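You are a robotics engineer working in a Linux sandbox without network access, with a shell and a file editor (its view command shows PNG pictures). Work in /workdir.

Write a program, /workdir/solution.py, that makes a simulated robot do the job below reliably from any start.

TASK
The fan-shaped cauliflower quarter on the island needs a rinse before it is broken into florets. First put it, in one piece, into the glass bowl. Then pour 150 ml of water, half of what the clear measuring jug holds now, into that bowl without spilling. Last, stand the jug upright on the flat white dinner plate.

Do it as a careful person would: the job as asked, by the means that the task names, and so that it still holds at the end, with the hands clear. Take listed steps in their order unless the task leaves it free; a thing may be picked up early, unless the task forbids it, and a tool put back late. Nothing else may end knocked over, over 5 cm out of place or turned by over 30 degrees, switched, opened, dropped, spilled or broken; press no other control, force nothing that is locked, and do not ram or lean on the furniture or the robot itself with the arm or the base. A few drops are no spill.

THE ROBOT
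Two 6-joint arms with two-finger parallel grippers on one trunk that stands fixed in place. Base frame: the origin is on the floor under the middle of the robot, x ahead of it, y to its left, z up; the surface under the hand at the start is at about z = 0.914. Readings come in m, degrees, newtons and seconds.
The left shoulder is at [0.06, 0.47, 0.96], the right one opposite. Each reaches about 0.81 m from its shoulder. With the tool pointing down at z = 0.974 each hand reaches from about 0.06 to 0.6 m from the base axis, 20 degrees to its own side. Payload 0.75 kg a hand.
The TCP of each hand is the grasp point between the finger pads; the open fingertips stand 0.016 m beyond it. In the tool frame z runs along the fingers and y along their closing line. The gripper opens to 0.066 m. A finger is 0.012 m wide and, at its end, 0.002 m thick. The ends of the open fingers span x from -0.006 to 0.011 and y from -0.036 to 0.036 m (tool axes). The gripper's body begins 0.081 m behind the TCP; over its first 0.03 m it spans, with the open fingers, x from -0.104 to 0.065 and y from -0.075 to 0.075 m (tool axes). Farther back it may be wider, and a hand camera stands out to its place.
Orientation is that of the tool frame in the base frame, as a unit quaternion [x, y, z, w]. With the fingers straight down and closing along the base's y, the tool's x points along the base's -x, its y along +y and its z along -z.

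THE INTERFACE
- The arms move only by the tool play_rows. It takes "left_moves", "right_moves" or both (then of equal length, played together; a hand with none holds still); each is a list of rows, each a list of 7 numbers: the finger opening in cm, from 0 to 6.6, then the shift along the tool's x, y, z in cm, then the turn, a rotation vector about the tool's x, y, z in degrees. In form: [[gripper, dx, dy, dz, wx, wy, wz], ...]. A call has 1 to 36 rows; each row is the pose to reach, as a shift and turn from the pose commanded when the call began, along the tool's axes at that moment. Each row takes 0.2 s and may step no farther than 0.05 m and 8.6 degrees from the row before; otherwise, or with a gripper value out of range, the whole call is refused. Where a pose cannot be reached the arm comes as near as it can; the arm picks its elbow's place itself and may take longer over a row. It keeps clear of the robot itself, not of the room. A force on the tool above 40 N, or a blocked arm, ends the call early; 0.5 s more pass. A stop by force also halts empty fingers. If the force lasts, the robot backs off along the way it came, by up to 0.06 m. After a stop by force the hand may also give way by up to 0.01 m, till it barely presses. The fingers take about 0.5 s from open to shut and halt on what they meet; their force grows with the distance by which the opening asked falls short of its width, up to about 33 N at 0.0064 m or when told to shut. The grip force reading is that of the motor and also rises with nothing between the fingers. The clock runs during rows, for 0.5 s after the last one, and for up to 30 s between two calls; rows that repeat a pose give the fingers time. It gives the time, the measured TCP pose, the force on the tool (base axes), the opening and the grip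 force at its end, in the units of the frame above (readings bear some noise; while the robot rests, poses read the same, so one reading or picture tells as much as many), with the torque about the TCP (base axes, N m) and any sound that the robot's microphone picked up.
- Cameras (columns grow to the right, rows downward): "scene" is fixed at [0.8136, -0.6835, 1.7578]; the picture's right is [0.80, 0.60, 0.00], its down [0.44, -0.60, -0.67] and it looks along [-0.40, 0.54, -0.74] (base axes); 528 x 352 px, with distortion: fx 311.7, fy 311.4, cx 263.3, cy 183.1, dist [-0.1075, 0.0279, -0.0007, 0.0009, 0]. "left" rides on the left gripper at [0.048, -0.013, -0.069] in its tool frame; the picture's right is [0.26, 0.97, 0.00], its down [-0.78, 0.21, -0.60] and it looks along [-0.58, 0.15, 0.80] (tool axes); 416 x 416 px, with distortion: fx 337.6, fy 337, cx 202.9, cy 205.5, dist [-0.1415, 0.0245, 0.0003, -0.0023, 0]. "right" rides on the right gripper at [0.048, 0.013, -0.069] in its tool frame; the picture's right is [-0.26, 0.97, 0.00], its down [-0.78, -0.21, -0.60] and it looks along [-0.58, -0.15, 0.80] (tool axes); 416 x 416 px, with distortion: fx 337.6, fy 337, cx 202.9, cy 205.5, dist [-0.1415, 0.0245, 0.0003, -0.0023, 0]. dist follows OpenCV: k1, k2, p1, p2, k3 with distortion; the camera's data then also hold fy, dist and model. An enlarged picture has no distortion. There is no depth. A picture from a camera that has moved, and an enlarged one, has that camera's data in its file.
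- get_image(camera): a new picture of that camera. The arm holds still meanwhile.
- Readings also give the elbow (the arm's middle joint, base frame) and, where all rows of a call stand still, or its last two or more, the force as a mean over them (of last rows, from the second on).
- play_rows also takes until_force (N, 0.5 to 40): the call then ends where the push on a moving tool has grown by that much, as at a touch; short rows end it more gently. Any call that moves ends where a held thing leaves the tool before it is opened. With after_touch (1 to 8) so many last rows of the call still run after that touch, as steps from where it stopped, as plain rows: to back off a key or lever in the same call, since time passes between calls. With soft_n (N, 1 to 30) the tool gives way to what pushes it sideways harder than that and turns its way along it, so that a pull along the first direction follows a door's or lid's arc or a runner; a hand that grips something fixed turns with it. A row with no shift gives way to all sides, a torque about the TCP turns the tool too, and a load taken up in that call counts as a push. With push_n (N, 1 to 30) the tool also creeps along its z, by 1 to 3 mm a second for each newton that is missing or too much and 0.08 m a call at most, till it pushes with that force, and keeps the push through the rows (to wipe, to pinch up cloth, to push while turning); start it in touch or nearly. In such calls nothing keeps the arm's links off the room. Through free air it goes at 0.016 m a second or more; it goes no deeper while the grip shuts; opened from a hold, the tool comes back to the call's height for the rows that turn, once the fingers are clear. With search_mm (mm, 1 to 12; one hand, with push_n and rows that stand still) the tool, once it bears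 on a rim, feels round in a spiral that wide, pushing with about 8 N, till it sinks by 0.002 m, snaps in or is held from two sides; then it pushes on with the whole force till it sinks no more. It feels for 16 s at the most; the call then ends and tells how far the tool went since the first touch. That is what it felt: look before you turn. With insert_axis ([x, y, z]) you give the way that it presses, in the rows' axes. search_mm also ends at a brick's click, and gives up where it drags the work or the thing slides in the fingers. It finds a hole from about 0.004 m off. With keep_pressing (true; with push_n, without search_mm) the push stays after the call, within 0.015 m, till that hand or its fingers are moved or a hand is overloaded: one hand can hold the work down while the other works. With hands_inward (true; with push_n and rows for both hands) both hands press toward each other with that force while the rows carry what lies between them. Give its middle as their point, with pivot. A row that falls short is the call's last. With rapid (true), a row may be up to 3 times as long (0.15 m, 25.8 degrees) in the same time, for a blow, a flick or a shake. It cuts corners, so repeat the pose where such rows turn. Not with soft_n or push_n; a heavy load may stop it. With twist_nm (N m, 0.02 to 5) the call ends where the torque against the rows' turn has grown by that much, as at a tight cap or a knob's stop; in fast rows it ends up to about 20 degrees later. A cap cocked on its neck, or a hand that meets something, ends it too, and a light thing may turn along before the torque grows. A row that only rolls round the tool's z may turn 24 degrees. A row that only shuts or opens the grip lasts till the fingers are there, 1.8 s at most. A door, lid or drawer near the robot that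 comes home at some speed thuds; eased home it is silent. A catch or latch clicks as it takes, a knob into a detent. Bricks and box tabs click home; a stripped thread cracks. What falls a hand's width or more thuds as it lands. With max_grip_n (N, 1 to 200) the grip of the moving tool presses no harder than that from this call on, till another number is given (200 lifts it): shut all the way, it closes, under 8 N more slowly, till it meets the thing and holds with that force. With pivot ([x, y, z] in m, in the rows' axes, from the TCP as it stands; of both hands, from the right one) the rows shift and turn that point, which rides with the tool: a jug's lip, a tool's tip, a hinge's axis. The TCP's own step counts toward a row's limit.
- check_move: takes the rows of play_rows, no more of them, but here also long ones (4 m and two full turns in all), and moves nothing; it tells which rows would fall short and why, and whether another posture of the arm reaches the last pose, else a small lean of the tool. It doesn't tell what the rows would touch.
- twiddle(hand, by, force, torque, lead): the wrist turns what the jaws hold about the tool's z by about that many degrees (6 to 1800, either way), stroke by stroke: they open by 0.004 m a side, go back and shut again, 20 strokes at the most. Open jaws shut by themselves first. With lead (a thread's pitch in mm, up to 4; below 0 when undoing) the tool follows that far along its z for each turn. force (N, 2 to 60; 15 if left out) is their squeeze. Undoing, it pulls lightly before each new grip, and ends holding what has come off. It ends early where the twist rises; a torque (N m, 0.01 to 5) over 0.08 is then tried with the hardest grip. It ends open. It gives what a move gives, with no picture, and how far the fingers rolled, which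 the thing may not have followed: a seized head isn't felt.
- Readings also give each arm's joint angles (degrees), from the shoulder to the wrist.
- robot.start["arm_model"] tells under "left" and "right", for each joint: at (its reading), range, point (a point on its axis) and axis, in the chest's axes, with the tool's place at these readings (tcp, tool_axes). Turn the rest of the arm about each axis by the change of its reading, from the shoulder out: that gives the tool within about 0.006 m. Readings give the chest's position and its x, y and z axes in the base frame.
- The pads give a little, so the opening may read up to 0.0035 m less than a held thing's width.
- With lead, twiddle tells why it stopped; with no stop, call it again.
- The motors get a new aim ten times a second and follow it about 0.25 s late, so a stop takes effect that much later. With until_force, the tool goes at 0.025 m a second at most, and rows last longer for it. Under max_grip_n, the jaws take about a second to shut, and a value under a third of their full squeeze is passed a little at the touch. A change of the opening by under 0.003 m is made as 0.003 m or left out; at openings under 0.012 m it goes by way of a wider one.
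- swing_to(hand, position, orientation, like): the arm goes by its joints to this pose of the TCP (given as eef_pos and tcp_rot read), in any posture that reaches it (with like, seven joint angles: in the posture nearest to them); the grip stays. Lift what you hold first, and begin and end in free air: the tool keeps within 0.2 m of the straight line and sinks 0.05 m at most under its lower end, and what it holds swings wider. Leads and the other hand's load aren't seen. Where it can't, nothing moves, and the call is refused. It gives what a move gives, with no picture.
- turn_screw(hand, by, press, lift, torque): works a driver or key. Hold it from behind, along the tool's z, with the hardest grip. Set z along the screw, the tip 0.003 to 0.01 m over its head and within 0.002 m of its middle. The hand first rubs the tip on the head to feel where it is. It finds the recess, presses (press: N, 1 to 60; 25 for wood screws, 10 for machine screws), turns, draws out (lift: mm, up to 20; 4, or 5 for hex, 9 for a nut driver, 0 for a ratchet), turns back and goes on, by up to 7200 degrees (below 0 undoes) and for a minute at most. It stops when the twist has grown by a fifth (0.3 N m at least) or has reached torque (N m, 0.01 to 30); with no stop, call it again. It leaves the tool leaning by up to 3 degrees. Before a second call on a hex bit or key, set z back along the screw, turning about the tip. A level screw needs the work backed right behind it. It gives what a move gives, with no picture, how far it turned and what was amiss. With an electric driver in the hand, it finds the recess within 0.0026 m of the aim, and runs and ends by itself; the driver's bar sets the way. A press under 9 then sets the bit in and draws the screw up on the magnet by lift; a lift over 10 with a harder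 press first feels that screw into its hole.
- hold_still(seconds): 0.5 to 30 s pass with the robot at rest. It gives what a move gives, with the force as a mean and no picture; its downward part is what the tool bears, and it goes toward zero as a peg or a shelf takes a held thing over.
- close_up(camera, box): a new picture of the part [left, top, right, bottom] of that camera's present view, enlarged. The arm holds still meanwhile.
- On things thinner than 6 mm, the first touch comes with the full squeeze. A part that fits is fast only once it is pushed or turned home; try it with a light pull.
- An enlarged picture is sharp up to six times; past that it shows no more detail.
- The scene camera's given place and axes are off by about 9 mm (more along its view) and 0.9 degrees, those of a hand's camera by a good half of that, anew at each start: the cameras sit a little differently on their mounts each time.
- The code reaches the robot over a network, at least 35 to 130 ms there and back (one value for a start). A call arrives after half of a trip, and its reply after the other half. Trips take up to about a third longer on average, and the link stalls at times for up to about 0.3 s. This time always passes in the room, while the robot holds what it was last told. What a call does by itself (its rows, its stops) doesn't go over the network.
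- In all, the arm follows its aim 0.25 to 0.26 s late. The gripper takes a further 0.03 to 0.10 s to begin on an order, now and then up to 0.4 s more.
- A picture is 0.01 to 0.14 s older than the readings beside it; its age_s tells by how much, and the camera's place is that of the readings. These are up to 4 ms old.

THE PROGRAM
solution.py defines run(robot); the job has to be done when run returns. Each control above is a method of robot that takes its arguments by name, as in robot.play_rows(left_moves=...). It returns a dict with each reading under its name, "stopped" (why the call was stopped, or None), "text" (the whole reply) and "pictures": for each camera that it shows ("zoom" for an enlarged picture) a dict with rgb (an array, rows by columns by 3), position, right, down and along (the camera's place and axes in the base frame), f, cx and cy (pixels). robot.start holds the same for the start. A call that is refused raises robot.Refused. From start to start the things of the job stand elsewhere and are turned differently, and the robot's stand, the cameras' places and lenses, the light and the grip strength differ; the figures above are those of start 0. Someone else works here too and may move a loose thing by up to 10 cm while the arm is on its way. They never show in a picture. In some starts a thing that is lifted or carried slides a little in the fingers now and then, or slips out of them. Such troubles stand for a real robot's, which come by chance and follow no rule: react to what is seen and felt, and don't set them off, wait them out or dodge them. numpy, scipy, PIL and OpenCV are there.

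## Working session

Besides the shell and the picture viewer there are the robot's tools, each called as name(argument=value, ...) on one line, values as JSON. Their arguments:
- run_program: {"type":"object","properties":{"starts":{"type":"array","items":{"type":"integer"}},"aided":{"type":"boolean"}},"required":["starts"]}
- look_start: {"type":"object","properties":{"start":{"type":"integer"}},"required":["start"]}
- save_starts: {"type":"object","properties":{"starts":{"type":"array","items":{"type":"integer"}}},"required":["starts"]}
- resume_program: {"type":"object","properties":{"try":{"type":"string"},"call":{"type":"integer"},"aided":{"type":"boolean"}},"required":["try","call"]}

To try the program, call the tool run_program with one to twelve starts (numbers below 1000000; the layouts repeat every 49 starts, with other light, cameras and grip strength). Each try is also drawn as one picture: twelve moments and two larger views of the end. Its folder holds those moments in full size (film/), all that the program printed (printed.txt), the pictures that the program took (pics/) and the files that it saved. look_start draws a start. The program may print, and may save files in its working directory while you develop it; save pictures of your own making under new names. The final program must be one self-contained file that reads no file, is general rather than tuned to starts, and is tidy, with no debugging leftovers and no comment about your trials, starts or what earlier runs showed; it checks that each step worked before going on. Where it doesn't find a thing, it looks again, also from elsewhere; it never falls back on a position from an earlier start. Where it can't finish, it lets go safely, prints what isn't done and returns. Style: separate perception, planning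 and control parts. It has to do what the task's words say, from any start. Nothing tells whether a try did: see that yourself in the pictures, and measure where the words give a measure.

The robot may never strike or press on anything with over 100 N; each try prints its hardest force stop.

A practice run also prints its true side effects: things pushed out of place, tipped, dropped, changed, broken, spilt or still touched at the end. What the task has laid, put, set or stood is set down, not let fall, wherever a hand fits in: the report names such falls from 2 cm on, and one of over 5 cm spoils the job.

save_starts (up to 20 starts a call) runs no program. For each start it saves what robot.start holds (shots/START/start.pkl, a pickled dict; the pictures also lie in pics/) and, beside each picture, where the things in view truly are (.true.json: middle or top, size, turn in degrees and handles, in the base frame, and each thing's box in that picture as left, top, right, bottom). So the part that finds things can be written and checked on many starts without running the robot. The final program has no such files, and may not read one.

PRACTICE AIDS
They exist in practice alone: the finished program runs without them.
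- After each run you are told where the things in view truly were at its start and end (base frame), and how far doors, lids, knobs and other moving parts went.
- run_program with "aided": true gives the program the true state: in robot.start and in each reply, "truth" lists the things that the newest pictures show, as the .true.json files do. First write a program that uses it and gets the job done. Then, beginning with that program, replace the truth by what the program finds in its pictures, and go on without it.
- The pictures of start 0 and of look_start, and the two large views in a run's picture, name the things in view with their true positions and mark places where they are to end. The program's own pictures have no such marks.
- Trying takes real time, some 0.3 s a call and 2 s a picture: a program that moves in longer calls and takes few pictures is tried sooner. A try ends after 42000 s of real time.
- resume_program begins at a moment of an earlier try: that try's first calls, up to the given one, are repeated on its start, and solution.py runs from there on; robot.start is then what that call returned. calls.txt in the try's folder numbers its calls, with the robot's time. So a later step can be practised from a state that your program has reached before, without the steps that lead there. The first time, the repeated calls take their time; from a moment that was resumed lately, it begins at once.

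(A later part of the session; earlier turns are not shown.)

```bash
cd /workdir; sed -n 1,300p src/j_job.py
```

```text
# ----------------------------------------------------------------------------
# Control: the job
# ----------------------------------------------------------------------------


class Job:
    """A part of the task, done in steps; after a setback, what is held goes back and the step begins anew."""

    TRIES = 12

    def __init__(self, space):
        self.space = space
        self.hand = None
        self.setbacks = collections.Counter()

    def complete(self):
        for left in reversed(range(self.TRIES)):
            try:
                if self.done():
                    return True
                if left:
                    self.step()
            except Setback as setback:
                print(f"Setback: {setback}.")
                if not self.recover():
                    print("There is no safe place to let go of what the hand holds.")
                    break
        return False

    def retrace(self, way):
        """Follow a way back with the held thing, even after a halt; False if the hand does not get to its end."""
        hand = self.hand
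        for _ in range(3):
            with contextlib.suppress(Setback):
                hand.follow(way, step=0.012, rest=3)
            if gap(hand.pose, way[-1])[0] < 0.02 or not self.holding():
                return True
            way = way[int(np.argmin([gap(T, hand.pose)[0] for T in way])):]
        return False

    def recover(self):
        """Bring both hands home, empty; False if what is held could not be put down."""
        if self.hand is not None:
            self.setbacks[self.method()] += 1
            if self.hand.loaded and self.holding() and not self.take_back():
                return False
            self.hand.unload()
            with contextlib.suppress(Setback):
                self.let_go()
        self.hand = None
        for hand in self.space.hands.values():
            with contextlib.suppress(Setback):
                hand.fingers(Hand.WIDE, 2)
                self.space.park(hand)
        return True

    def withdraw(self, opening, away):
        """Open the working hand this far, take it to a pose clear of the thing, and bring both hands home."""
        hand = self.hand
        hand.fingers(opening, 5)
        hand.unload()
        hand.follow([away], step=0.01)
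        hand.fingers(Hand.WIDE, 2)
        self.hand = None
        for free in (hand, self.space.other(hand)):
            self.space.park(free)


class QuarterJob(Job):
    """Putting the quarter into the bowl in one piece."""

    RELEASE_HEIGHT = 0.009

    def done(self):
        space = self.space
        bowl = space.locate(Bowl)
        centre = bowl[:3, 3] + Z * 0.055
        inside = paleness(space.cameras.view("scene", centre, 0.17), centre, 0.04) > 0.6
        if inside:
            space.things.pop(Quarter, None)
        return inside

    def method(self):
        return self.hand

    def holding(self):
        return self.hand.width > Pinch.WIDTHS[0] - 0.008

    def take_back(self):
        return self.retrace(self.hand.track[::-1])

    def let_go(self):
        self.withdraw(Hand.WIDE, backed(self.hand.goal, 0.08))

    def step(self):
        Q = self.space.locate(Quarter)
        if Quarter.propped(Q):
            self.move_into_bowl(Q)
        else:
            self.prop_up(Q)

    def choose_hand(self, Q, method):
        """The hand, its pose on the quarter and its posture that suit the method best."""
        options = []
        for hand, (price, tool) in itertools.product(self.space.hands.values(), method.tools()):
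            path = [Q @ tool @ look for look in method.LOOKS] + [Q @ tool]
            cost, posture = tool_cost(hand.arm, path, without(self.space.things, Quarter))
            if method is Pinch and np.isfinite(cost):
                cost += way_into_bowl(hand.arm, posture, Q, tool, self.space.things)[0]
            options.append((cost + price + 0.5 * self.setbacks[hand], hand, tool, posture))
        cost, *choice = min(options, key=lambda option: option[0])
        if not np.isfinite(cost):
            raise Setback("no hand can get at the quarter's narrow end")
        return choice

    def sight(self, Q, tool, look, far):
        """Look at the quarter from near the tool's pose on it, until it shows where it is expected."""
        space, hand = self.space, self.hand
        for _ in range(3):
            if not np.isfinite(hand.arm.strain([Q @ tool @ look, Q @ tool], hand.joints)[0]):
                raise Setback("the quarter is out of reach")
            hand.reach(Q @ tool @ look, tolerance=0.005)
            view, expected = space.cameras.view(hand.side).halved(), Q
            if far:
                score, Q = fit_around(view, Quarter.outline, spins(Q, (0, -4, 4)), 0.055, lean=1.0, spin=2.0)
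            else:
                score, Q = nudge(view, Quarter.outline, Q, tool[:3, 3], 0.014)
            if score < (space.SURE if far else space.GLIMPSE):
                break
            if gap(Q @ tool, expected @ tool)[0] < (0.025 if far else 0.01):
                return Q
        raise Setback("the quarter is not where it was")

    def approach(self, hand, Q, tool, posture, looks):
        """Bring the open hand up to the quarter in stages, with a new look at each; gives the quarter's pose."""
        self.space.travel(hand, Q @ tool @ looks[0], posture)
        self.hand = hand
        Q = self.sight(Q, tool, looks[0], True)
        self.space.register(Quarter, Q)
        for look in looks[1:]:
            Q = self.sight(Q, tool, look, False)
        return Q

    def prop_up(self, Q):
        hand, tool, posture = self.choose_hand(Q, Cradle)
        Q = self.approach(hand, Q, tool, posture, Cradle.LOOKS)
        path, away = Cradle.path(Q)
        hand.opening = Cradle.OPENING
        hand.reach(backed(path[0], 0.012))
        hand.follow(path, step=0.006, rest=2)
        hand.trim(tolerance=0.004)
        self.space.things[Quarter] = Quarter.resting(Q @ pose(Quarter.PROPPED, Cradle.ROLLS_BY))
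        self.withdraw(Cradle.OPENING, away)

    def pinch(self, hand, Q, tool, posture):
        Q = self.approach(hand, Q, tool, posture, Pinch.LOOKS)
        hand.opening = Pinch.OPENING
        hand.follow([backed(Q @ tool, 0.003)], step=0.006, rest=0)
        hand.reach(Q @ tool)
        hand.shut(2.0)
        if not Pinch.WIDTHS[0] < hand.width < Pinch.WIDTHS[1]:
            raise Setback("the fingers did not meet the quarter's narrow end")
        hand.shut(Pinch.FORCE, 5)
        return Q

    def move_into_bowl(self, Q):
        hand, tool, posture = self.choose_hand(Q, Pinch)
        held = inverse(self.pinch(hand, Q, tool, posture)) @ hand.goal
        hand.load(0.0)
        self.bring_over_bowl(held)
        self.lower(held, 0.04)
        self.sight_bowl(held)
        for above in (0.025, self.RELEASE_HEIGHT):
            self.lower(held, above)
        del self.space.things[Quarter]
        self.let_go()

    def bring_over_bowl(self, held):
        """Carry the quarter to above the bowl, following the bowl if it is moved meanwhile."""
        space, hand = self.space, self.hand
        space.recheck(Bowl)
        for _ in range(3):
            bowl = space.things[Bowl]
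            cost, way = way_into_bowl(hand.arm, hand.joints, hand.goal @ inverse(held), held, space.things)
            if not np.isfinite(cost):
                raise Setback("there is no way from the quarter to the bowl")
            hand.follow([way[1] @ held], step=0.004, rest=0)
            hand.follow([way[2] @ held], step=0.008)
            hand.trim(1)
            hand.follow([way[3] @ held], step=0.015, turn=4)
            hand.trim()
            space.recheck(Bowl)
            if gap(bowl, space.things[Bowl])[0] < 0.01:
                return
        raise Setback("the quarter does not come over the bowl")

    def sight_bowl(self, held):
        """Make the readings agree better with the arcs of the rim that the hand sees past the quarter."""
        space, hand = self.space, self.hand
        view, bowl = space.cameras.view(hand.side), space.things[Bowl]
        view.hide_solid(apply(hand.pose @ inverse(held), Quarter.POINTS))
        score, seen = nudge(view.halved(), Bowl.outline, bowl, Z * Bowl.SOLID[2], 0.02)
        off = (seen - bowl)[:3, 3] * np.interp(score, (0.12, 0.3), (0, 1)) * (0.8, 0.8, 0.5)
        space.things[Bowl] = shifted(bowl, off)

    def lower(self, held, above):
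        """Bring the held quarter to this height above its resting place in the bowl."""
        hand = self.hand
        if not self.holding():
            raise Setback("the quarter slipped out")
        Q = hand.goal @ inverse(held)
        hand.reach(in_bowl(Q, self.space.things[Bowl], above) @ held, 0.007)


class JugJob(Job):
    """Pouring the portion into the bowl and standing the jug on the plate.

    For a held jug at J the hand reads J @ held.
    """

    def __init__(self, space):
        super().__init__(space)
        self.grips = list(Grip.every([hand.arm for hand in space.hands.values()]))
        self.water, self.holds = space.water, 0
        self.slid = self.misread = 0.0
        self.last_rest = self.grip = self.held = None

    def done(self):
        if not self.water.poured:
            return False
        jug, plate = (self.space.locate(kind) for kind in (Jug, Plate))
        return level_distance(jug[:3, 3], plate[:3, 3]) < Plate.FLOOR_RADIUS - Jug.FOOT + 0.01

    def method(self):
        return self.grip

    def holding(self):
        return self.hand.width > 0.003

    def check_hold(self):
        if not self.holding():
            raise Setback("the jug slipped out")
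        if self.hand.width <= Feeling.ON_PADS or self.slid > Grip.ROOM_TO_SLIDE:
            raise Setback("the jug has slid in the fingers and needs a new hold")

    def may_rest(self, J):
        """Whether the held jug, which hangs at J, can be stood on the table below and left there."""
        space, rest = self.space, Jug.resting(J)
        things = without(space.things, Jug)
        return (tilt_of(J) < 8 and within(space.table, rest) > 0.07
                and clearance(placed_balls([rest], Jug.BALLS), things) > 0.015
                and np.isfinite(Grip(self.grip.arm, self.held, True).cost_at_rest(rest, things)))

    def take_back(self):
        """Go back to the first free part of the table, at most to where the jug was lifted, and stand it there."""
        way = []
        for tool in self.hand.track[::-1]:
            way.append(shifted(tool, Z * self.slid))
            J = tool @ inverse(self.held)
            if level_distance(tool[:3, 3], self.hand.track[0][:3, 3]) < 0.005 or self.may_rest(J):
                break
        if not self.retrace(way):
            return False
        if self.holding():
            with contextlib.suppress(Setback):
                self.land(Jug.resting(J))
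        return True

    def let_go(self):
        self.withdraw(self.grip.opening, self.grip.away(self.hand.goal, 0.075))

    def tools(self, jugs):
        return [J @ self.held for J in jugs]

    def shift(self, by):
        self.space.shift(by * (1, 1, 0))
        self.last_rest = shifted(self.last_rest, by * (1, 1, 0))

    def plan(self, grip=None, now=None, tool=None):
        """The next Carry; if given, in this grip, from this posture and with the tool lying so on the jug."""
        space = self.space
        grips = [Grip(g.arm, tool, g.carries) if g is grip and tool is not None else g for g in self.grips]
        prices = [g.price + 0.7 * self.setbacks[g] + 0.3 * self.holds for g in self.grips]
        routes = JugRoutes(grips, prices, space.things, space.table, self.last_rest, space.cameras.scene[:3, 3])
        chain = routes.chain(not self.water.poured, grip and self.grips.index(grip), now)
        if chain is None:
            raise Setback("no way was found to move the jug")
        return chain[0]

    def plan_onward(self):
        self.space.things[Jug] = self.hand.goal @ inverse(self.held)
        return self.plan(self.grip, self.hand.joints, self.held)

    def step(self):
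        space = self.space
        for kind in (Bowl, Plate, Jug):
            self.last_rest = space.locate(kind)
        for _ in range(0 if self.water.poured else 2):
            space.gauge()
        self.take(self.plan())
```

```bash
cd /workdir; sed -n 300,524p src/j_job.py
```

```text
        self.take(self.plan())
        self.holds += 1
        if not self.grip.carries:
            return self.turn(self.plan_onward())
        self.lift()
        for _ in range(3):
            self.check_hold()
            space.recheck(Plate if self.water.poured else Bowl)
            carry = self.plan_onward()
            if carry.side is None:
                self.carry(carry.path[1:-1])
                return self.set_down(carry.path[-1])
            self.carry(carry.path[1:])
            self.pour(carry.side)
        raise Setback("the arm cannot tilt the jug over the bowl")

    def as_taken(self, seen, hand, grip):
        """The pose at which the hand has to take a jug that it sees there: turned as it seems, placed as it is."""
        J, place = unskewed(seen, self.space.things[Jug], hand.pose), grip.tool[:3, 3]
        return shifted(seen, apply(J, place) - apply(seen, place))

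    def inspect(self, hand, carry):
        """Look at the jug with the hand that is to take it; gives its pose as that hand has to take it."""
        space = self.space
        known = space.things[Jug]
        for choice, enough in enumerate(space.ENOUGH + np.array([0.1, 0.06, 0.03])):
            space.stand_off(hand, apply(known, (0.045, 0, 0.08)), 0.27, choice, carry.posture)
            view = space.cameras.view(hand.side)
            score, seen = fit_around(view, space.outline(Jug), spins(known, (0, -4, 4)), 0.05, spin=0.7)
            if score > enough:
                break
            space.recheck(Jug)
            if choice == 2 or gap(known, space.things[Jug])[0] > 0.02:
                raise Setback("the jug is not where it was")
        space.register(Jug, unskewed(seen, known, hand.pose))
        return self.as_taken(seen, hand, carry.grip)

    def close_in(self, J):
        """Look at the jug at about J from just before the hold; gives the tool's pose in the hold."""
        space, hand, grip = self.space, self.hand, self.grip
        for distance in (0.075, 0.06):
            hand.reach(grip.away(J @ grip.tool, distance), tolerance=0.004)
            view = space.cameras.view(hand.side).halved()
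            score, seen = nudge(view, space.outline(Jug), J, grip.tool[:3, 3], 0.025)
            if score > space.ENOUGH + 0.03:
                return self.as_taken(seen, hand, grip) @ grip.tool
        if grip.carries:
            raise Setback("the jug's handle is not to be seen")
        return J @ grip.tool

    def shut_at(self, tool, opening, force):
        """Take the fingers, this far open, to a pose and shut them; gives their opening."""
        hand = self.hand
        hand.fingers(opening, 3)
        hand.reach(tool, 0.008)
        hand.shut(force)
        return hand.width

    def take_handle(self, tool):
        """Feel for where the handle leaves the fingers' pads, and hold it in their middle."""
        opening = self.grip.opening
        for depth in Feeling.DEPTHS:
            width, opening = self.shut_at(self.grip.away(tool, -depth), opening, 200.0), Feeling.OPENING
            if width <= Feeling.ON_PADS:
                break
        for _ in range(2):
            if not 0.003 < width < 0.014:
                raise Setback("the fingers missed the handle")
            depth -= Feeling.too_deep(width)
            width = self.shut_at(self.grip.away(tool, -depth), opening, 200.0)
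            if Feeling.ON_PADS < width < 0.014:
                return
        raise Setback("the fingers do not hold the handle well")

    def take(self, carry):
        space, grip = self.space, carry.grip
        hand = space.hands[grip.arm.side]
        space.park(space.other(hand))
        J = self.inspect(hand, carry)
        self.last_rest = space.things[Jug]
        ready = grip.away(J @ grip.tool, 0.085)
        space.travel(hand, ready, hand.arm.way([ready], self.plan(grip, carry.posture).posture)[0])
        self.hand, self.grip, self.slid = hand, grip, 0.0
        tool = self.close_in(J)
        hand.opening = grip.opening
        hand.reach(grip.away(tool, 0.035))
        if grip.carries:
            self.take_handle(tool)
        elif not 0.002 < self.shut_at(tool, grip.opening, 15.0) < 0.015:
            raise Setback("the fingers missed the jug's rim")
        self.shift((hand.goal - self.last_rest @ grip.tool)[:3, 3])
        self.held = inverse(self.last_rest) @ hand.goal

    def turn(self, carry):
        self.hand.follow(self.tools(shifted(J, Z * 0.003) for J in carry.path), step=0.008, turn=3, rest=2)
        self.space.things[Jug] = carry.path[-1]
        self.let_go()

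    def lift(self):
        self.held = inverse(Grip.DROOP) @ self.held
        self.hand.load(Hand.JUG_TRAIL)
        self.hand.follow(self.tools([shifted(self.last_rest, Z * 0.065)]), step=0.007)
        self.hand.trim()

    def carry(self, path):
        self.hand.follow(self.tools(path[:1]), step=0.012, rest=0)
        self.hand.follow(self.tools(path), step=0.014, turn=4, rest=2)
        self.hand.trim()

    def look(self, reference, with_water):
        """A Sighting of the held jug beside the reference thing."""
        if not self.holding():
            raise Setback("the jug slipped out")
        return self.space.relate(self.hand.pose @ inverse(self.held), reference, with_water)

    def adjust(self, seen, point, most_sag):
        """Make the readings agree with how far the jug is seen to have slid and sagged, and where this point of it is.

        The edges that show of its clear wall lie a little inside, so it seems farther away than it is.
        It cannot slide upwards: where it seems to, the hand's height is misread in this posture.
        """
        tool, hold = self.hand.pose, self.held[:3, 3]
        ray = Jug.middle(seen.pose) - seen.eye
        J = shifted(seen.pose, -0.016 * ray)
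        J = shifted(J, 0.25 * ray * (tool[2, 3] - apply(J, hold)[2]) / ray[2])
        slide, sag = tool[2, 3] - apply(J, hold)[2], rotvec(self.held @ inverse(tool) @ J)[1]
        self.held = shifted(turned(self.held, -np.clip(sag, -most_sag, most_sag) * Y, hold), Z * slide)
        self.misread += min(self.slid + slide, 0)
        self.slid = max(self.slid + slide, 0)
        self.shift(apply(tool @ inverse(self.held), point) - apply(J, point))

    def measure(self):
        """Note the water in the held jug from two looks that agree; gives the last Sighting."""
        volumes = []
        for _ in range(5):
            self.space.link.call("hold_still", seconds=1)
            seen = self.look(Bowl, True)
            volumes.append(seen.volume)
            if len(volumes) > 1 and abs(volumes[-1] - volumes[-2]) < 8:
                self.water.note(np.mean(volumes[-2:]), held=True)
                return seen
        raise Setback("the water's level is not to be seen")

    def pour(self, side):
        """Pour in helpings until the portion is out, or until the jug has to be brought to another side."""
        self.water.start_over()
        self.misread = 0.0
        for helping in range(10):
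            self.adjust(self.measure(), Z * Jug.HEIGHT, 0 if helping else Grip.SAG_WHEN_TILTED)
            if self.water.poured:
                break
            self.check_hold()
            tilt = self.water.next_tilt()
            side = self.best_side(side, tilt)
            if side is None:
                break
            self.tilt(side, tilt)
        self.held = shifted(self.held, -Z * self.misread)
        self.space.park(self.space.other(self.hand))

    def best_side(self, side, tilt):
        """The side, near the given one, from which the jug as it is held pours most easily; None if it does not."""
        space, grip = self.space, Grip(self.grip.arm, self.held, True)
        here, things = self.hand.goal @ inverse(self.held), without(space.things, Jug)

        def cost(other):
            jugs = pouring(grip.arm, things[Bowl], other, np.linspace(0, tilt + 2, 13))
            way_there = grip.cost(through([here, jugs[0]], 0.01, 3), things, self.hand.joints)[0]
            tilting = grip.cost_to_pour(jugs, things, space.table, space.cameras.scene[:3, 3], self.hand.joints)
            return 0.06 * abs(other - side) + 0.1 * way_there + tilting

        best = min(side + np.arange(-15, 16, 5), key=cost)
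        return best if np.isfinite(cost(best)) else None

    def tilt(self, side, tilt):
        """Tilt the jug over the bowl, let it run out and right it again."""
        space, hand = self.space, self.hand

        def tools(angles):
            return self.tools(pouring(hand.arm, space.things[Bowl], side, angles))

        hand.follow(tools([0]), step=0.01, turn=3, rest=0)
        upright = len(hand.track)
        hand.follow(tools(np.arange(4, 49, 4)))
        hand.trim()
        self.check_hold()
        if gap(hand.pose, hand.goal)[0] > 0.015:
            raise Setback("the jug does not come over the bowl")
        hand.follow(tools([*np.linspace(50, tilt - 8, 5), *np.arange(tilt - 7, tilt + 0.5)]))
        space.link.call("hold_still", seconds=4)
        hand.follow(tools([*np.arange(tilt - 2, 0, -4), 0]), rest=2)
        del hand.track[upright:]
        hand.trim(1)

    def set_down(self, J):
        space, hand = self.space, self.hand
        hand.reach(shifted(J, Z * 0.05) @ self.held, 0.008)
        if J[2, 3] > TABLE + Plate.FLOOR / 2:
            space.things[Jug] = J
            self.adjust(self.look(Plate, False), np.zeros(3), np.inf)
            J = standing(space.things[Plate][:3, 3], yaw_of(J), J[2, 3])
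            hand.reach(shifted(J, Z * 0.05) @ self.held, 0.008)
        self.land(J)
        self.let_go()

    def land(self, J):
        """Lower the jug to J and pass its weight to what it stands on."""
        self.space.things[Jug] = Jug.resting(J)
        self.hand.follow(self.tools([J]), step=0.005, rest=0)
        self.hand.unload()
        self.hand.follow(self.tools([shifted(J, -Z * 0.004) @ Grip.DROOP]), step=0.004, turn=1, rest=3)


def run(robot):
    space = Workspace(robot)
    try:
        space.survey()
    except Setback as setback:
        return print(f"Nothing is done: {setback}.")
    if not QuarterJob(space).complete():
        return print("Not done: the quarter is not in the bowl, no water is poured and the jug is not on the plate.")
    if not JugJob(space).complete():
        unpoured = "" if space.water.poured else "the portion is not poured and "
        return print(f"Not done: {unpoured}the jug is not on the plate.")
    print(f"Done: the quarter and about {space.water.out:.0f} ml of water are in the bowl; the jug is on the plate.")
```

```bash
cd /workdir; printf '\n\n' >> src/g_plan.py; printf '\n\n' >> src/i_workspace.py; cat $(ls src/*.py | LC_ALL=C sort) > solution.py; python -c "
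import ast,sys
s=open('solution.py').read(); ast.parse(s); print(len(s.splitlines()), max(map(len,s.splitlines())))
import importlib.util
sp=importlib.util.spec_from_file_location('s','solution.py'); m=importlib.util.module_from_spec(sp); sp.loader.exec_module(m); print(m.run)
"; python -m pyflakes solution.py 2>&1 | head; grep -n 'open(\|np.load\|pickle\|truth' solution.py | head; cp solution.py dev/sol056.py; rm -rf dev/src056; cp -r src dev/src056; md5sum solution.py
```

```text
2300 120
<function run at 0x7f18992d22a0>
python3.13: No module named pyflakes
c0387923d11ab089b88b380bd5586b0a  solution.py
```

run_program(starts=[105,106,107,108,109,110,111,112,113,114,115,116])

```text
start 105: the program ran to its end; ended at 444 s after 277 calls; force stops 0; side effects: none; picture: runs/056_start105/film.png
truly, at the start (base frame, m): cored cauliflower quarter middle [0.456, 0.281, 0.976], turned -90.0 degrees; glass bowl middle [0.409, 0.115, 0.961], turned -90.0 degrees; measuring jug middle [0.299, -0.109, 0.986], turned -37.0 degrees; dinner plate middle [0.36, -0.37, 0.926], turned -90.0 degrees; cauliflower floret middle [0.43, 0.331, 0.968], turned -90.0 degrees; cauliflower floret middle [0.415, 0.306, 0.947], turned -90.0 degrees; cauliflower floret middle [0.46, 0.316, 0.947], turned -90.0 degrees; cauliflower floret middle [0.419, 0.266, 0.943], turned -90.0 degrees; cauliflower floret middle [0.437, 0.247, 0.954], turned -90.0 degrees; cauliflower floret middle [0.475, 0.279, 0.942], turned -90.0 degrees; cauliflower floret middle [0.485, 0.263, 0.968], turned -90.0 degrees; cauliflower crumb middle [0.654, -0.327, 0.994], turned -90.0 degrees
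truly, at the end (base frame, m): glass bowl middle [0.409, 0.115, 0.961], turned -90.0 degrees; measuring jug middle [0.347, -0.369, 0.993], turned 178.0 degrees; dinner plate middle [0.36, -0.37, 0.926], turned -90.0 degrees; cauliflower floret middle [0.401, 0.133, 1.012], turned -93.0 degrees; cauliflower floret middle [0.424, 0.143, 0.98], turned -93.0 degrees; cauliflower floret middle [0.38, 0.127, 0.984], turned -93.0 degrees; cauliflower crumb middle [0.654, -0.327, 0.994], turned -90.0 degrees; cauliflower floret middle [0.436, 0.123, 0.948], turned -93.0 degrees
Setback: the jug has slid in the fingers and needs a new hold.
Done: the quarter and about 146 ml of water are in the bowl; the jug is on the plate.

start 106: the program ran to its end; ended at 515 s after 301 calls; force stops 0; side effects: none; picture: runs/056_start106/film.png
truly, at the start (base frame, m): cored cauliflower quarter middle [0.606, 0.331, 0.976], turned -90.0 degrees; glass bowl middle [0.559, 0.165, 0.961], turned -90.0 degrees; measuring jug middle [0.501, -0.061, 0.986], turned 98.0 degrees; dinner plate middle [0.51, -0.32, 0.926], turned -90.0 degrees; cauliflower floret middle [0.58, 0.381, 0.968], turned -90.0 degrees; cauliflower floret middle [0.565, 0.356, 0.947], turned -90.0 degrees; cauliflower floret middle [0.569, 0.316, 0.943], turned -90.0 degrees; cauliflower floret middle [0.587, 0.297, 0.954], turned -90.0 degrees; cauliflower floret middle [0.635, 0.313, 0.968], turned -90.0 degrees
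truly, at the end (base frame, m): cored cauliflower quarter middle [0.581, 0.157, 0.974], turned -73.0 degrees; glass bowl middle [0.559, 0.165, 0.961], turned -90.0 degrees; measuring jug middle [0.495, -0.319, 0.993], turned 176.0 degrees; dinner plate middle [0.51, -0.32, 0.926], turned -90.0 degrees; cauliflower floret middle [0.546, 0.181, 1.012], turned -73.0 degrees; cauliflower floret middle [0.527, 0.167, 0.986], turned -73.0 degrees
Setback: stopped in row 5 (left hand): the held thing left the tool; the commanded pose is now the measured one.
Done: the quarter and about 146 ml of water are in the bowl; the jug is on the plate.

start 107: the program ran to its end; ended at 407 s after 257 calls; force stops 0; side effects: none; picture: runs/056_start107/film.png
truly, at the start (base frame, m): cored cauliflower quarter middle [0.556, 0.331, 0.976], turned -90.0 degrees; glass bowl middle [0.464, 0.129, 0.961], turned 102.0 degrees; measuring jug middle [0.504, -0.098, 0.986], turned -172.0 degrees; dinner plate middle [0.424, -0.335, 0.926], turned 93.0 degrees; cauliflower floret middle [0.53, 0.381, 0.968], turned -90.0 degrees; cauliflower floret middle [0.515, 0.356, 0.947], turned -90.0 degrees; cauliflower floret middle [0.519, 0.316, 0.943], turned -90.0 degrees; cauliflower floret middle [0.56, 0.366, 0.947], turned -90.0 degrees; cauliflower floret middle [0.537, 0.297, 0.954], turned -90.0 degrees; cauliflower floret middle [0.575, 0.329, 0.942], turned -90.0 degrees; cauliflower floret middle [0.585, 0.313, 0.968], turned -90.0 degrees
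truly, at the end (base frame, m): cored cauliflower quarter middle [0.47, 0.135, 0.98], turned -91.0 degrees; glass bowl middle [0.464, 0.129, 0.961], turned 102.0 degrees; measuring jug middle [0.426, -0.318, 0.993], turned -172.0 degrees; dinner plate middle [0.424, -0.335, 0.926], turned 93.0 degrees; cauliflower floret middle [0.443, 0.178, 1.006], turned -91.0 degrees; cauliflower floret middle [0.466, 0.18, 0.973], turned -91.0 degrees; cauliflower floret middle [0.479, 0.153, 0.947], turned -91.0 degrees; cauliflower floret middle [0.496, 0.127, 0.957], turned -91.0 degrees
Done: the quarter and about 174 ml of water are in the bowl; the jug is on the plate.

start 108: the program ran to its end; ended at 465 s after 290 calls; force stops 0; side effects: none; picture: runs/056_start108/film.png
truly, at the start (base frame, m): cored cauliflower quarter middle [0.556, 0.381, 0.976], turned -90.0 degrees; glass bowl middle [0.561, 0.195, 0.961], turned 89.0 degrees; measuring jug middle [0.484, -0.015, 0.986], turned -9.0 degrees; dinner plate middle [0.436, -0.269, 0.926], turned 179.0 degrees; cauliflower leaf middle [0.519, 0.335, 0.943], turned -90.0 degrees; cauliflower floret middle [0.537, 0.347, 0.954], turned -90.0 degrees; cauliflower floret middle [0.519, 0.366, 0.943], turned -90.0 degrees; cauliflower floret middle [0.515, 0.406, 0.947], turned -90.0 degrees; cauliflower floret middle [0.53, 0.431, 0.968], turned -90.0 degrees; cauliflower floret middle [0.585, 0.363, 0.968], turned -90.0 degrees; cauliflower floret middle [0.575, 0.379, 0.942], turned -90.0 degrees; cauliflower floret middle [0.56, 0.416, 0.947], turned -90.0 degrees
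truly, at the end (base frame, m): cored cauliflower quarter middle [0.578, 0.195, 0.973], turned -64.0 degrees; glass bowl middle [0.561, 0.195, 0.961], turned 89.0 degrees; measuring jug middle [0.427, -0.272, 0.993], turned 175.0 degrees; dinner plate middle [0.436, -0.269, 0.926], turned 179.0 degrees; cauliflower floret middle [0.54, 0.21, 1.013], turned -64.0 degrees; cauliflower floret middle [0.524, 0.194, 0.986], turned -64.0 degrees; cauliflower floret middle [0.551, 0.231, 0.98], turned -64.0 degrees; cauliflower floret middle [0.536, 0.174, 0.952], turned -64.0 degrees; cauliflower floret middle [0.561, 0.171, 0.939], turned -64.0 degrees
Setback: the right hand is out of reach, approached as far as the arm can: row 1 (row 1: the arm can't take that pose from this posture; short by 0.0 m and 3.0 degrees).
Done: the quarter and about 150 ml of water are in the bowl; the jug is on the plate.

start 109: the program ran to its end; ended at 315 s after 190 calls; force stops 0; side effects: none; picture: runs/056_start109/film.png
truly, at the start (base frame, m): cored cauliflower quarter middle [0.506, 0.231, 0.976], turned -90.0 degrees; glass bowl middle [0.459, 0.065, 0.961], turned -90.0 degrees; measuring jug middle [0.355, -0.164, 0.986], turned 86.0 degrees; dinner plate middle [0.382, -0.465, 0.926], turned -89.0 degrees; cauliflower floret middle [0.48, 0.281, 0.968], turned -90.0 degrees; cauliflower floret middle [0.465, 0.256, 0.947], turned -90.0 degrees; cauliflower floret middle [0.51, 0.266, 0.947], turned -90.0 degrees; cauliflower floret middle [0.469, 0.216, 0.943], turned -90.0 degrees; cauliflower floret middle [0.487, 0.197, 0.954], turned -90.0 degrees; cauliflower floret middle [0.535, 0.213, 0.968], turned -90.0 degrees
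truly, at the end (base frame, m): cored cauliflower quarter middle [0.474, 0.069, 0.975], turned -65.0 degrees; glass bowl middle [0.459, 0.065, 0.961], turned -90.0 degrees; measuring jug middle [0.399, -0.464, 0.993], turned -49.0 degrees; dinner plate middle [0.382, -0.465, 0.926], turned -89.0 degrees; cauliflower floret middle [0.435, 0.089, 1.012], turned -65.0 degrees; cauliflower floret middle [0.451, 0.108, 0.981], turned -65.0 degrees; cauliflower floret middle [0.419, 0.075, 0.984], turned -65.0 degrees
Done: the quarter and about 172 ml of water are in the bowl; the jug is on the plate.

start 110: the program ran to its end; ended at 390 s after 264 calls; force stops 0; side effects: none; picture: runs/056_start110/film.png
truly, at the start (base frame, m): cored cauliflower quarter middle [0.456, 0.281, 0.976], turned -90.0 degrees; glass bowl middle [0.409, 0.115, 0.961], turned -90.0 degrees; measuring jug middle [0.428, -0.078, 0.986], turned 10.0 degrees; dinner plate middle [0.36, -0.37, 0.926], turned -90.0 degrees; cauliflower floret middle [0.43, 0.331, 0.968], turned -90.0 degrees; cauliflower floret middle [0.415, 0.306, 0.947], turned -90.0 degrees; cauliflower floret middle [0.46, 0.316, 0.947], turned -90.0 degrees; cauliflower floret middle [0.419, 0.266, 0.943], turned -90.0 degrees; cauliflower floret middle [0.437, 0.247, 0.954], turned -90.0 degrees; cauliflower floret middle [0.475, 0.279, 0.942], turned -90.0 degrees; cauliflower floret middle [0.485, 0.263, 0.968], turned -90.0 degrees
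truly, at the end (base frame, m): glass bowl middle [0.409, 0.115, 0.961], turned -90.0 degrees; measuring jug middle [0.346, -0.367, 0.993], turned 176.0 degrees; dinner plate middle [0.36, -0.37, 0.926], turned -90.0 degrees; cauliflower floret middle [0.397, 0.136, 1.013], turned -96.0 degrees; cauliflower floret middle [0.417, 0.148, 0.98], turned -96.0 degrees; cauliflower floret middle [0.375, 0.131, 0.986], turned -96.0 degrees; cauliflower crumb middle [0.615, -0.612, 0.918], turned -90.0 degrees
Done: the quarter and about 143 ml of water are in the bowl; the jug is on the plate.

start 111: the program ran to its end; ended at 329 s after 214 calls; force stops 0; side effects: none; picture: runs/056_start111/film.png
truly, at the start (base frame, m): cored cauliflower quarter middle [0.506, 0.381, 0.976], turned -90.0 degrees; glass bowl middle [0.41, 0.196, 0.961], turned -88.0 degrees; measuring jug middle [0.39, -0.026, 0.986], turned 173.0 degrees; dinner plate middle [0.41, -0.27, 0.926], turned -90.0 degrees; cauliflower leaf middle [0.469, 0.335, 0.943], turned -90.0 degrees; cauliflower floret middle [0.487, 0.347, 0.954], turned -90.0 degrees; cauliflower floret middle [0.469, 0.366, 0.943], turned -90.0 degrees; cauliflower floret middle [0.465, 0.406, 0.947], turned -90.0 degrees; cauliflower floret middle [0.48, 0.431, 0.968], turned -90.0 degrees; cauliflower floret middle [0.535, 0.363, 0.968], turned -90.0 degrees; cauliflower floret middle [0.525, 0.379, 0.942], turned -90.0 degrees
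truly, at the end (base frame, m): cored cauliflower quarter middle [0.422, 0.182, 0.973], turned -97.0 degrees; glass bowl middle [0.41, 0.196, 0.961], turned -88.0 degrees; measuring jug middle [0.397, -0.27, 0.993], turned -171.0 degrees; dinner plate middle [0.41, -0.27, 0.926], turned -90.0 degrees; cauliflower floret middle [0.399, 0.215, 1.013], turned -97.0 degrees; cauliflower floret middle [0.376, 0.211, 0.986], turned -97.0 degrees; cauliflower floret middle [0.419, 0.227, 0.98], turned -97.0 degrees; cauliflower floret middle [0.429, 0.209, 0.946], turned -97.0 degrees; cauliflower floret middle [0.445, 0.182, 0.946], turned -97.0 degrees
Setback: the jug has slid in the fingers and needs a new hold.
Done: the quarter and about 146 ml of water are in the bowl; the jug is on the plate.

start 112: the program ran to its end; ended at 432 s after 266 calls; force stops 0; side effects: none; picture: runs/056_start112/film.png
truly, at the start (base frame, m): cored cauliflower quarter middle [0.606, 0.331, 0.976], turned -90.0 degrees; glass bowl middle [0.652, 0.155, 0.961], turned 0.0 degrees; measuring jug middle [0.474, -0.071, 0.986], turned -87.0 degrees; dinner plate middle [0.51, -0.32, 0.926], turned -90.0 degrees; cauliflower floret middle [0.58, 0.381, 0.968], turned -90.0 degrees; cauliflower floret middle [0.565, 0.356, 0.947], turned -90.0 degrees; cauliflower floret middle [0.569, 0.316, 0.943], turned -90.0 degrees; cauliflower floret middle [0.61, 0.366, 0.947], turned -90.0 degrees; cauliflower floret middle [0.587, 0.297, 0.954], turned -90.0 degrees; cauliflower floret middle [0.625, 0.329, 0.942], turned -90.0 degrees; cauliflower floret middle [0.635, 0.313, 0.968], turned -90.0 degrees
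truly, at the end (base frame, m): cored cauliflower quarter middle [0.665, 0.151, 0.973], turned -77.0 degrees; glass bowl middle [0.652, 0.155, 0.961], turned 0.0 degrees; measuring jug middle [0.49, -0.316, 0.993], turned 179.0 degrees; dinner plate middle [0.51, -0.32, 0.926], turned -90.0 degrees
Done: the quarter and about 148 ml of water are in the bowl; the jug is on the plate.

start 113: the program ran to its end; ended at 566 s after 368 calls; force stops 0; side effects: none; picture: runs/056_start113/film.png
truly, at the start (base frame, m): cored cauliflower quarter middle [0.556, 0.381, 0.976], turned -90.0 degrees; glass bowl middle [0.509, 0.215, 0.961], turned -90.0 degrees; measuring jug middle [0.431, -0.009, 0.986], turned 132.0 degrees; dinner plate middle [0.46, -0.27, 0.926], turned -90.0 degrees; cauliflower leaf middle [0.519, 0.335, 0.943], turned -90.0 degrees; cauliflower floret middle [0.537, 0.347, 0.954], turned -90.0 degrees; cauliflower floret middle [0.519, 0.366, 0.943], turned -90.0 degrees; cauliflower floret middle [0.515, 0.406, 0.947], turned -90.0 degrees; cauliflower floret middle [0.53, 0.431, 0.968], turned -90.0 degrees; cauliflower floret middle [0.585, 0.363, 0.968], turned -90.0 degrees; cauliflower floret middle [0.575, 0.379, 0.942], turned -90.0 degrees; cauliflower floret middle [0.56, 0.416, 0.947], turned -90.0 degrees
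truly, at the end (base frame, m): cored cauliflower quarter middle [0.521, 0.21, 0.974], turned -88.0 degrees; glass bowl middle [0.509, 0.215, 0.961], turned -90.0 degrees; measuring jug middle [0.453, -0.278, 0.993], turned -168.0 degrees; dinner plate middle [0.46, -0.27, 0.926], turned -90.0 degrees; cauliflower floret middle [0.492, 0.241, 1.013], turned -88.0 degrees; cauliflower floret middle [0.471, 0.232, 0.986], turned -88.0 degrees; cauliflower floret middle [0.511, 0.254, 0.98], turned -88.0 degrees; cauliflower floret middle [0.496, 0.194, 0.941], turned -88.0 degrees; cauliflower floret middle [0.523, 0.237, 0.946], turned -88.0 degrees; cauliflower floret middle [0.544, 0.213, 0.947], turned -88.0 degrees
Setback: the jug has slid in the fingers and needs a new hold.
Done: the quarter and about 160 ml of water are in the bowl; the jug is on the plate.

start 114: the program ran to its end; ended at 470 s after 328 calls; force stops 0; side effects: none; picture: runs/056_start114/film.png
truly, at the start (base frame, m): cored cauliflower quarter middle [0.506, 0.331, 0.976], turned -90.0 degrees; glass bowl middle [0.358, 0.152, 0.961], turned 90.0 degrees; measuring jug middle [0.479, -0.081, 0.986], turned 8.0 degrees; dinner plate middle [0.41, -0.32, 0.926], turned -90.0 degrees; cauliflower leaf middle [0.469, 0.285, 0.943], turned -90.0 degrees; cauliflower floret middle [0.487, 0.297, 0.954], turned -90.0 degrees; cauliflower floret middle [0.469, 0.316, 0.943], turned -90.0 degrees; cauliflower floret middle [0.465, 0.356, 0.947], turned -90.0 degrees; cauliflower floret middle [0.535, 0.313, 0.968], turned -90.0 degrees; cauliflower floret middle [0.48, 0.381, 0.968], turned -90.0 degrees; cauliflower floret middle [0.525, 0.329, 0.942],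 turned -90.0 degrees; cauliflower floret middle [0.51, 0.366, 0.947], turned -90.0 degrees
truly, at the end (base frame, m): cored cauliflower quarter middle [0.375, 0.136, 0.976], turned -92.0 degrees; glass bowl middle [0.357, 0.153, 0.961], turned 92.0 degrees; measuring jug middle [0.398, -0.319, 0.993], turned -172.0 degrees; dinner plate middle [0.41, -0.32, 0.926], turned -90.0 degrees; cauliflower floret middle [0.349, 0.171, 1.012], turned -92.0 degrees; cauliflower floret middle [0.328, 0.165, 0.984], turned -92.0 degrees; cauliflower floret middle [0.372, 0.181, 0.98], turned -92.0 degrees; cauliflower floret middle [0.384, 0.161, 0.948], turned -92.0 degrees; cauliflower floret middle [0.4, 0.134, 0.951], turned -92.0 degrees
Done: the quarter and about 158 ml of water are in the bowl; the jug is on the plate.

start 115: the program ran to its end; ended at 462 s after 311 calls; force stops 0; side effects: none; picture: runs/056_start115/film.png
truly, at the start (base frame, m): cored cauliflower quarter middle [0.556, 0.431, 0.976], turned -90.0 degrees; glass bowl middle [0.509, 0.265, 0.961], turned -90.0 degrees; measuring jug middle [0.439, 0.037, 0.986], turned -23.0 degrees; dinner plate middle [0.429, -0.237, 0.926], turned -94.0 degrees; cauliflower leaf middle [0.519, 0.385, 0.943], turned -90.0 degrees; cauliflower floret middle [0.537, 0.397, 0.954], turned -90.0 degrees; cauliflower floret middle [0.519, 0.416, 0.943], turned -90.0 degrees; cauliflower floret middle [0.515, 0.456, 0.947], turned -90.0 degrees; cauliflower floret middle [0.53, 0.481, 0.968], turned -90.0 degrees; cauliflower floret middle [0.585, 0.413, 0.968], turned -90.0 degrees; cauliflower floret middle [0.56, 0.466, 0.947], turned -90.0 degrees; cauliflower floret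 middle [0.575, 0.429, 0.942], turned -90.0 degrees
truly, at the end (base frame, m): cored cauliflower quarter middle [0.519, 0.259, 0.974], turned -92.0 degrees; glass bowl middle [0.509, 0.265, 0.961], turned -90.0 degrees; measuring jug middle [0.41, -0.236, 0.993], turned -165.0 degrees; dinner plate middle [0.429, -0.237, 0.926], turned -94.0 degrees; cauliflower floret middle [0.493, 0.293, 1.012], turned -92.0 degrees; cauliflower floret middle [0.471, 0.285, 0.986], turned -92.0 degrees; cauliflower floret middle [0.513, 0.304, 0.979], turned -92.0 degrees; cauliflower floret middle [0.524, 0.285, 0.946], turned -92.0 degrees; cauliflower floret middle [0.543, 0.26, 0.948], turned -92.0 degrees
Setback: the jug's handle is not to be seen.
Setback: the jug's handle is not to be seen.
Setback: the jug's handle is not to be seen.
Done: the quarter and about 148 ml of water are in the bowl; the jug is on the plate.

start 116: the program ran to its end; ended at 433 s after 270 calls; force stops 0; side effects: none; picture: runs/056_start116/film.png
truly, at the start (base frame, m): cored cauliflower quarter middle [0.606, 0.381, 0.976], turned -90.0 degrees; glass bowl middle [0.538, 0.204, 0.961], turned 4.0 degrees; measuring jug middle [0.477, -0.036, 0.986], turned -40.0 degrees; dinner plate middle [0.47, -0.336, 0.926], turned 91.0 degrees; cauliflower floret middle [0.58, 0.431, 0.968], turned -90.0 degrees; cauliflower floret middle [0.565, 0.406, 0.947], turned -90.0 degrees; cauliflower floret middle [0.569, 0.366, 0.943], turned -90.0 degrees; cauliflower floret middle [0.587, 0.347, 0.954], turned -90.0 degrees; cauliflower floret middle [0.635, 0.363, 0.968], turned -90.0 degrees
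truly, at the end (base frame, m): glass bowl middle [0.538, 0.204, 0.961], turned 4.0 degrees; measuring jug middle [0.458, -0.335, 0.993], turned -169.0 degrees; dinner plate middle [0.47, -0.336, 0.926], turned 91.0 degrees; cauliflower floret middle [0.53, 0.223, 1.013], turned -95.0 degrees; cauliflower floret middle [0.507, 0.218, 0.986], turned -95.0 degrees
Done: the quarter and about 153 ml of water are in the bowl; the jug is on the plate.
```

```bash
cd /workdir; sed -n '/^class Water/,$p' src/g_plan.py; sed -n '/^class Workspace/,$p' src/i_workspace.py
```

```text
class Water:
    """What is known of the water in the jug, and the tilts that pour the portion in a few helpings."""

    # The jug keeps this many millilitres at this tilt, and so many fewer for each further degree.
    KEEPS, AT_TILT, PER_DEGREE = 225.0, 64.0, 16.0
    TOLERANCE = 7.0

    def __init__(self):
        self.left, self.at_first = 2 * PORTION, [2 * PORTION]
        self.begun, self.tilt, self.bias = False, None, 0.0

    @property
    def level(self):
        return Jug.level(self.left)

    @property
    def out(self):
        return np.median(self.at_first) - self.left

    @property
    def poured(self):
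        return self.begun and self.out > PORTION - self.TOLERANCE

    def bounds(self):
        """The least and the most millilitres that may be left."""
        return 70.0 if self.begun else self.left - 60, self.left + 60

    def note(self, left, held=False):
        """Note a reading. Readings of the held jug err partly alike, and the one before the pour tells how."""
        if not self.begun and held:
            self.bias = 0.5 * np.clip(left - np.median(self.at_first), -10, 20)
        elif not self.begun:
            self.at_first.append(left)
        self.left = left - self.bias * held

    def start_over(self):
        """Forget the last tilt, as the jug is held in another way."""
        self.tilt = None

    def next_tilt(self):
        """The tilt for the next helping: at first well short of the goal, then most of the remaining way."""
        excess = PORTION - self.out
        if self.tilt is None:
            self.tilt = self.AT_TILT + (self.KEEPS - (self.left - excess + 38)) / self.PER_DEGREE
        else:
            self.tilt += (0.8 * excess + 1) / self.PER_DEGREE
        self.begun = True
        return self.tilt


class Workspace:
    """The hands, the cameras, and where the things were last seen."""

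    MIDDLE, EXTENT = np.array([0.5, 0.0, TABLE]), (0.3, 0.62)
    SURE, ENOUGH, GLIMPSE = 0.5, 0.33, 0.25

    def __init__(self, robot):
        self.link = Link(robot)
        self.hands = {side: Hand(self.link, side) for side in ("left", "right")}
        self.cameras = Cameras(self.link, self.hands)
        self.things, self.table = {}, None
        self.water = Water()

    @property
    def holder(self):
        return next((hand for hand in self.hands.values() if hand.loaded), None)

    def other(self, hand):
        return self.hands["left" if hand.side == "right" else "right"]

    def travel(self, hand, T, posture):
        """Take an empty hand through free air, moving the other aside if it is in the way."""
        other = self.other(hand)
        legs = free_route(hand.arm, hand.pose, hand.joints, T, posture, self.things, other.balls())
        if legs is None and T is not hand.home and other is not self.holder and not other.parked:
            self.park(other)
            return self.travel(hand, T, posture)
        if legs is None:
            raise Setback(f"the {hand.side} hand has no free way")
        for goal, joints in legs:
            if joints is None:
                hand.follow([goal], rest=0)
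            else:
                hand.swing(goal, joints)

    def park(self, hand):
        if not hand.parked:
            self.travel(hand, hand.home, hand.home_posture)

    def stand_off(self, hand, point, distance, choice=0, like=None, beside=0.0):
        """Aim a hand's camera at the point, or this far beside it; each further choice looks from another side."""
        options = viewpoints(hand.arm, self.cameras.on_tool[hand.side], point, distance, self.things,
                             self.other(hand).balls(), like, beside)
        for _ in range(choice):
            options = [o for o in options if gap(o[0], options[0][0])[0] > 0.15]
        if not options:
            raise Setback(f"the {hand.side} camera has no clear view")
        self.travel(hand, *options[0])
        hand.follow([options[0][0]], rest=2)

    def outline(self, kind):
        return Jug.filled(self.water.level) if kind is Jug else kind.outline

    def fit(self, kind, view, guess, reach):
        """The agreement and pose of a resting thing within reach of a guess."""
        if kind is Jug:
            return fit_jug(view, self.outline(Jug), guess, reach)
        if kind is Quarter:
            return fit_quarter(view, guess, reach)
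        return fit_around(view, kind.outline, [guess], reach)

    def candidates(self, kind, view):
        """Likely places of a thing anywhere in a picture, leaving out those that other things take up."""
        guesses, shape = kind.search(self.MIDDLE + X * 0.3 * (kind is Block), self.water.level)
        found = scan(view, shape, guesses, self.EXTENT, 0.008 if kind is Quarter else 0.005, 12)
        return [T for _, T in found if self.has_room(kind, T)]

    def has_room(self, kind, T):
        if self.table is not None and within(self.table, T) < -0.03:
            return False
        return all(level_distance(T[:3, 3], U[:3, 3]) > 0.7 * (kind.SOLID[0] + other.SOLID[0])
                   for other, U in without(self.things, kind).items() if {kind, other} != {Jug, Plate})

    def enlarged(self, camera, kind, T):
        return self.cameras.view(camera, kind.middle(T), kind.SIZE + 0.04)

    def search(self, camera, kind):
        """Fits of a thing at the likely places in a camera's picture."""
        for place in self.candidates(kind, self.cameras.view(camera))[:3]:
            guess = pose(self.things.get(kind, np.eye(4))[:3, :3], place[:3, 3])
            yield self.fit(kind, self.enlarged(camera, kind, guess), guess, 0.035)

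    def fits_in_place(self, camera, kind):
        if kind in self.things:
            yield self.fit(kind, self.enlarged(camera, kind, self.things[kind]), self.things[kind], 0.035)

    def scene_fits(self, kind):
        yield from self.fits_in_place("scene", kind)
        yield from self.search("scene", kind)

    def all_fits(self, kind):
        """Fits of a thing, from the quickest look to the most thorough; a hand that goes to look clears the view."""
        yield from self.scene_fits(kind)
        last = self.things[kind][:3, 3] if kind in self.things else self.MIDDLE
        for hand in sorted(self.hands.values(), key=lambda hand: level_distance(hand.arm.shoulder, last)):
            with contextlib.suppress(Setback):
                self.stand_off(hand, last + Y * 0.15 * np.sign(hand.arm.shoulder[1]) * (kind not in self.things), 0.45)
                yield from self.scene_fits(kind)
                yield from self.fits_in_place(hand.side, kind)
                yield from self.search(hand.side, kind)
                self.park(hand)

    def note(self, kind, fits, enough):
        """Note a thing's place from the first sure fit or else the best one; False if none is good enough."""
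        best = (0.0, None)
        for fit in fits:
            best = max(best, fit, key=lambda f: f[0])
            if best[0] > self.SURE:
                break
        if best[0] >= enough:
            self.things[kind] = kind.resting(best[1])
        return best[0] >= enough

    def recheck(self, kind):
        """Note where a resting thing is now, if the scene camera can tell."""
        self.note(kind, self.scene_fits(kind), self.ENOUGH + 0.1)

    def locate(self, kind):
        """Find a resting thing anew, and note where it is."""
        if not self.note(kind, self.all_fits(kind), self.ENOUGH):
            raise Setback(f"the {kind.__name__.lower()} is nowhere to be seen")
        return self.things[kind]

    def survey(self):
        for kind in (Bowl, Plate, Quarter, Jug):
            self.locate(kind)
        view = self.cameras.view("scene")
        for guess in self.candidates(Block, view)[:1]:
            self.things[Block] = Block.resting(fit_near(view, Block.outline, guess, 3)[1])
        self.table = table_outline(view, np.array([T[:2, 3] for T in self.things.values()]))

    def shift(self, by):
        """Move all that is known, and what the scene camera will see, so that it agrees with a hand's readings."""
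        self.cameras.scene_shift += by
        self.things = {kind: shifted(T, by) for kind, T in self.things.items()}
        self.table = np.float32(self.table + by[:2])

    def register(self, kind, T):
        """Note that a hand sees the thing at T, and make the scene camera agree."""
        known = self.things[kind]
        score, seen = fit_around(self.enlarged("scene", kind, known), self.outline(kind), [known], 0.02)
        if score > self.ENOUGH + 0.1 and level_distance(T[:3, 3], seen[:3, 3]) < 0.06:
            self.shift((T - seen)[:3, 3] * (1, 1, 0))
        self.things[kind] = kind.resting(T)

    def gauge(self):
        """Note how much water the standing jug holds, if the scene camera can tell."""
        known = self.things[Jug]
        view = self.enlarged("scene", Jug, known)
        seen = sight_water(view, fit_around(view, self.outline(Jug), [known], 0.02)[1], *self.water.bounds())
        if seen.water_score > self.SURE:
            self.water.note(seen.volume)

    def compare(self, camera, expected, reference):
        """One camera's Sighting of the held jug, placed by what it sees of a resting reference thing."""
        known = self.things[reference]
        if not all(self.cameras.faces(camera, p) for p in (Jug.middle(expected), reference.middle(known))):
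            return UNSEEN
        score, base = fit_around(self.enlarged(camera, reference, known), reference.outline, [known], 0.05)
        if score < self.ENOUGH:
            return UNSEEN
        view = self.enlarged(camera, Jug, expected)
        view.pose = pose(place=known[:3, 3]) @ inverse(upright_turn(base)) @ pose(place=-base[:3, 3]) @ view.pose
        view.doubt = (0.0, 0.3)
        seen = sight_held_jug(view, expected, *self.water.bounds())
        return seen._replace(score=min(score + 0.1, seen.score))

    def relate(self, expected, reference, with_water):
        """A Sighting of the held jug among the resting things: from the scene camera, or else from the other hand."""
        def clarity(seen):
            return min(seen.score, seen.water_score - 0.1) if with_water else seen.score

        self.recheck(reference)
        best, observer = self.compare("scene", expected, reference), self.other(self.holder)
        middle = Jug.middle(expected)
        for choice in range(2):
            if clarity(best) < (self.SURE + 0.1 if with_water and not choice else self.ENOUGH + 0.1):
                with contextlib.suppress(Setback):
                    beside = 0.3 * (self.things[reference][:3, 3] - middle)
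                    self.stand_off(observer, middle, 0.42, choice, beside=beside)
                    best = max(best, self.compare(observer.side, expected, reference), key=clarity)
        if clarity(best) < self.ENOUGH:
            raise Setback("the jug is not to be seen well in the hand")
        return best
```

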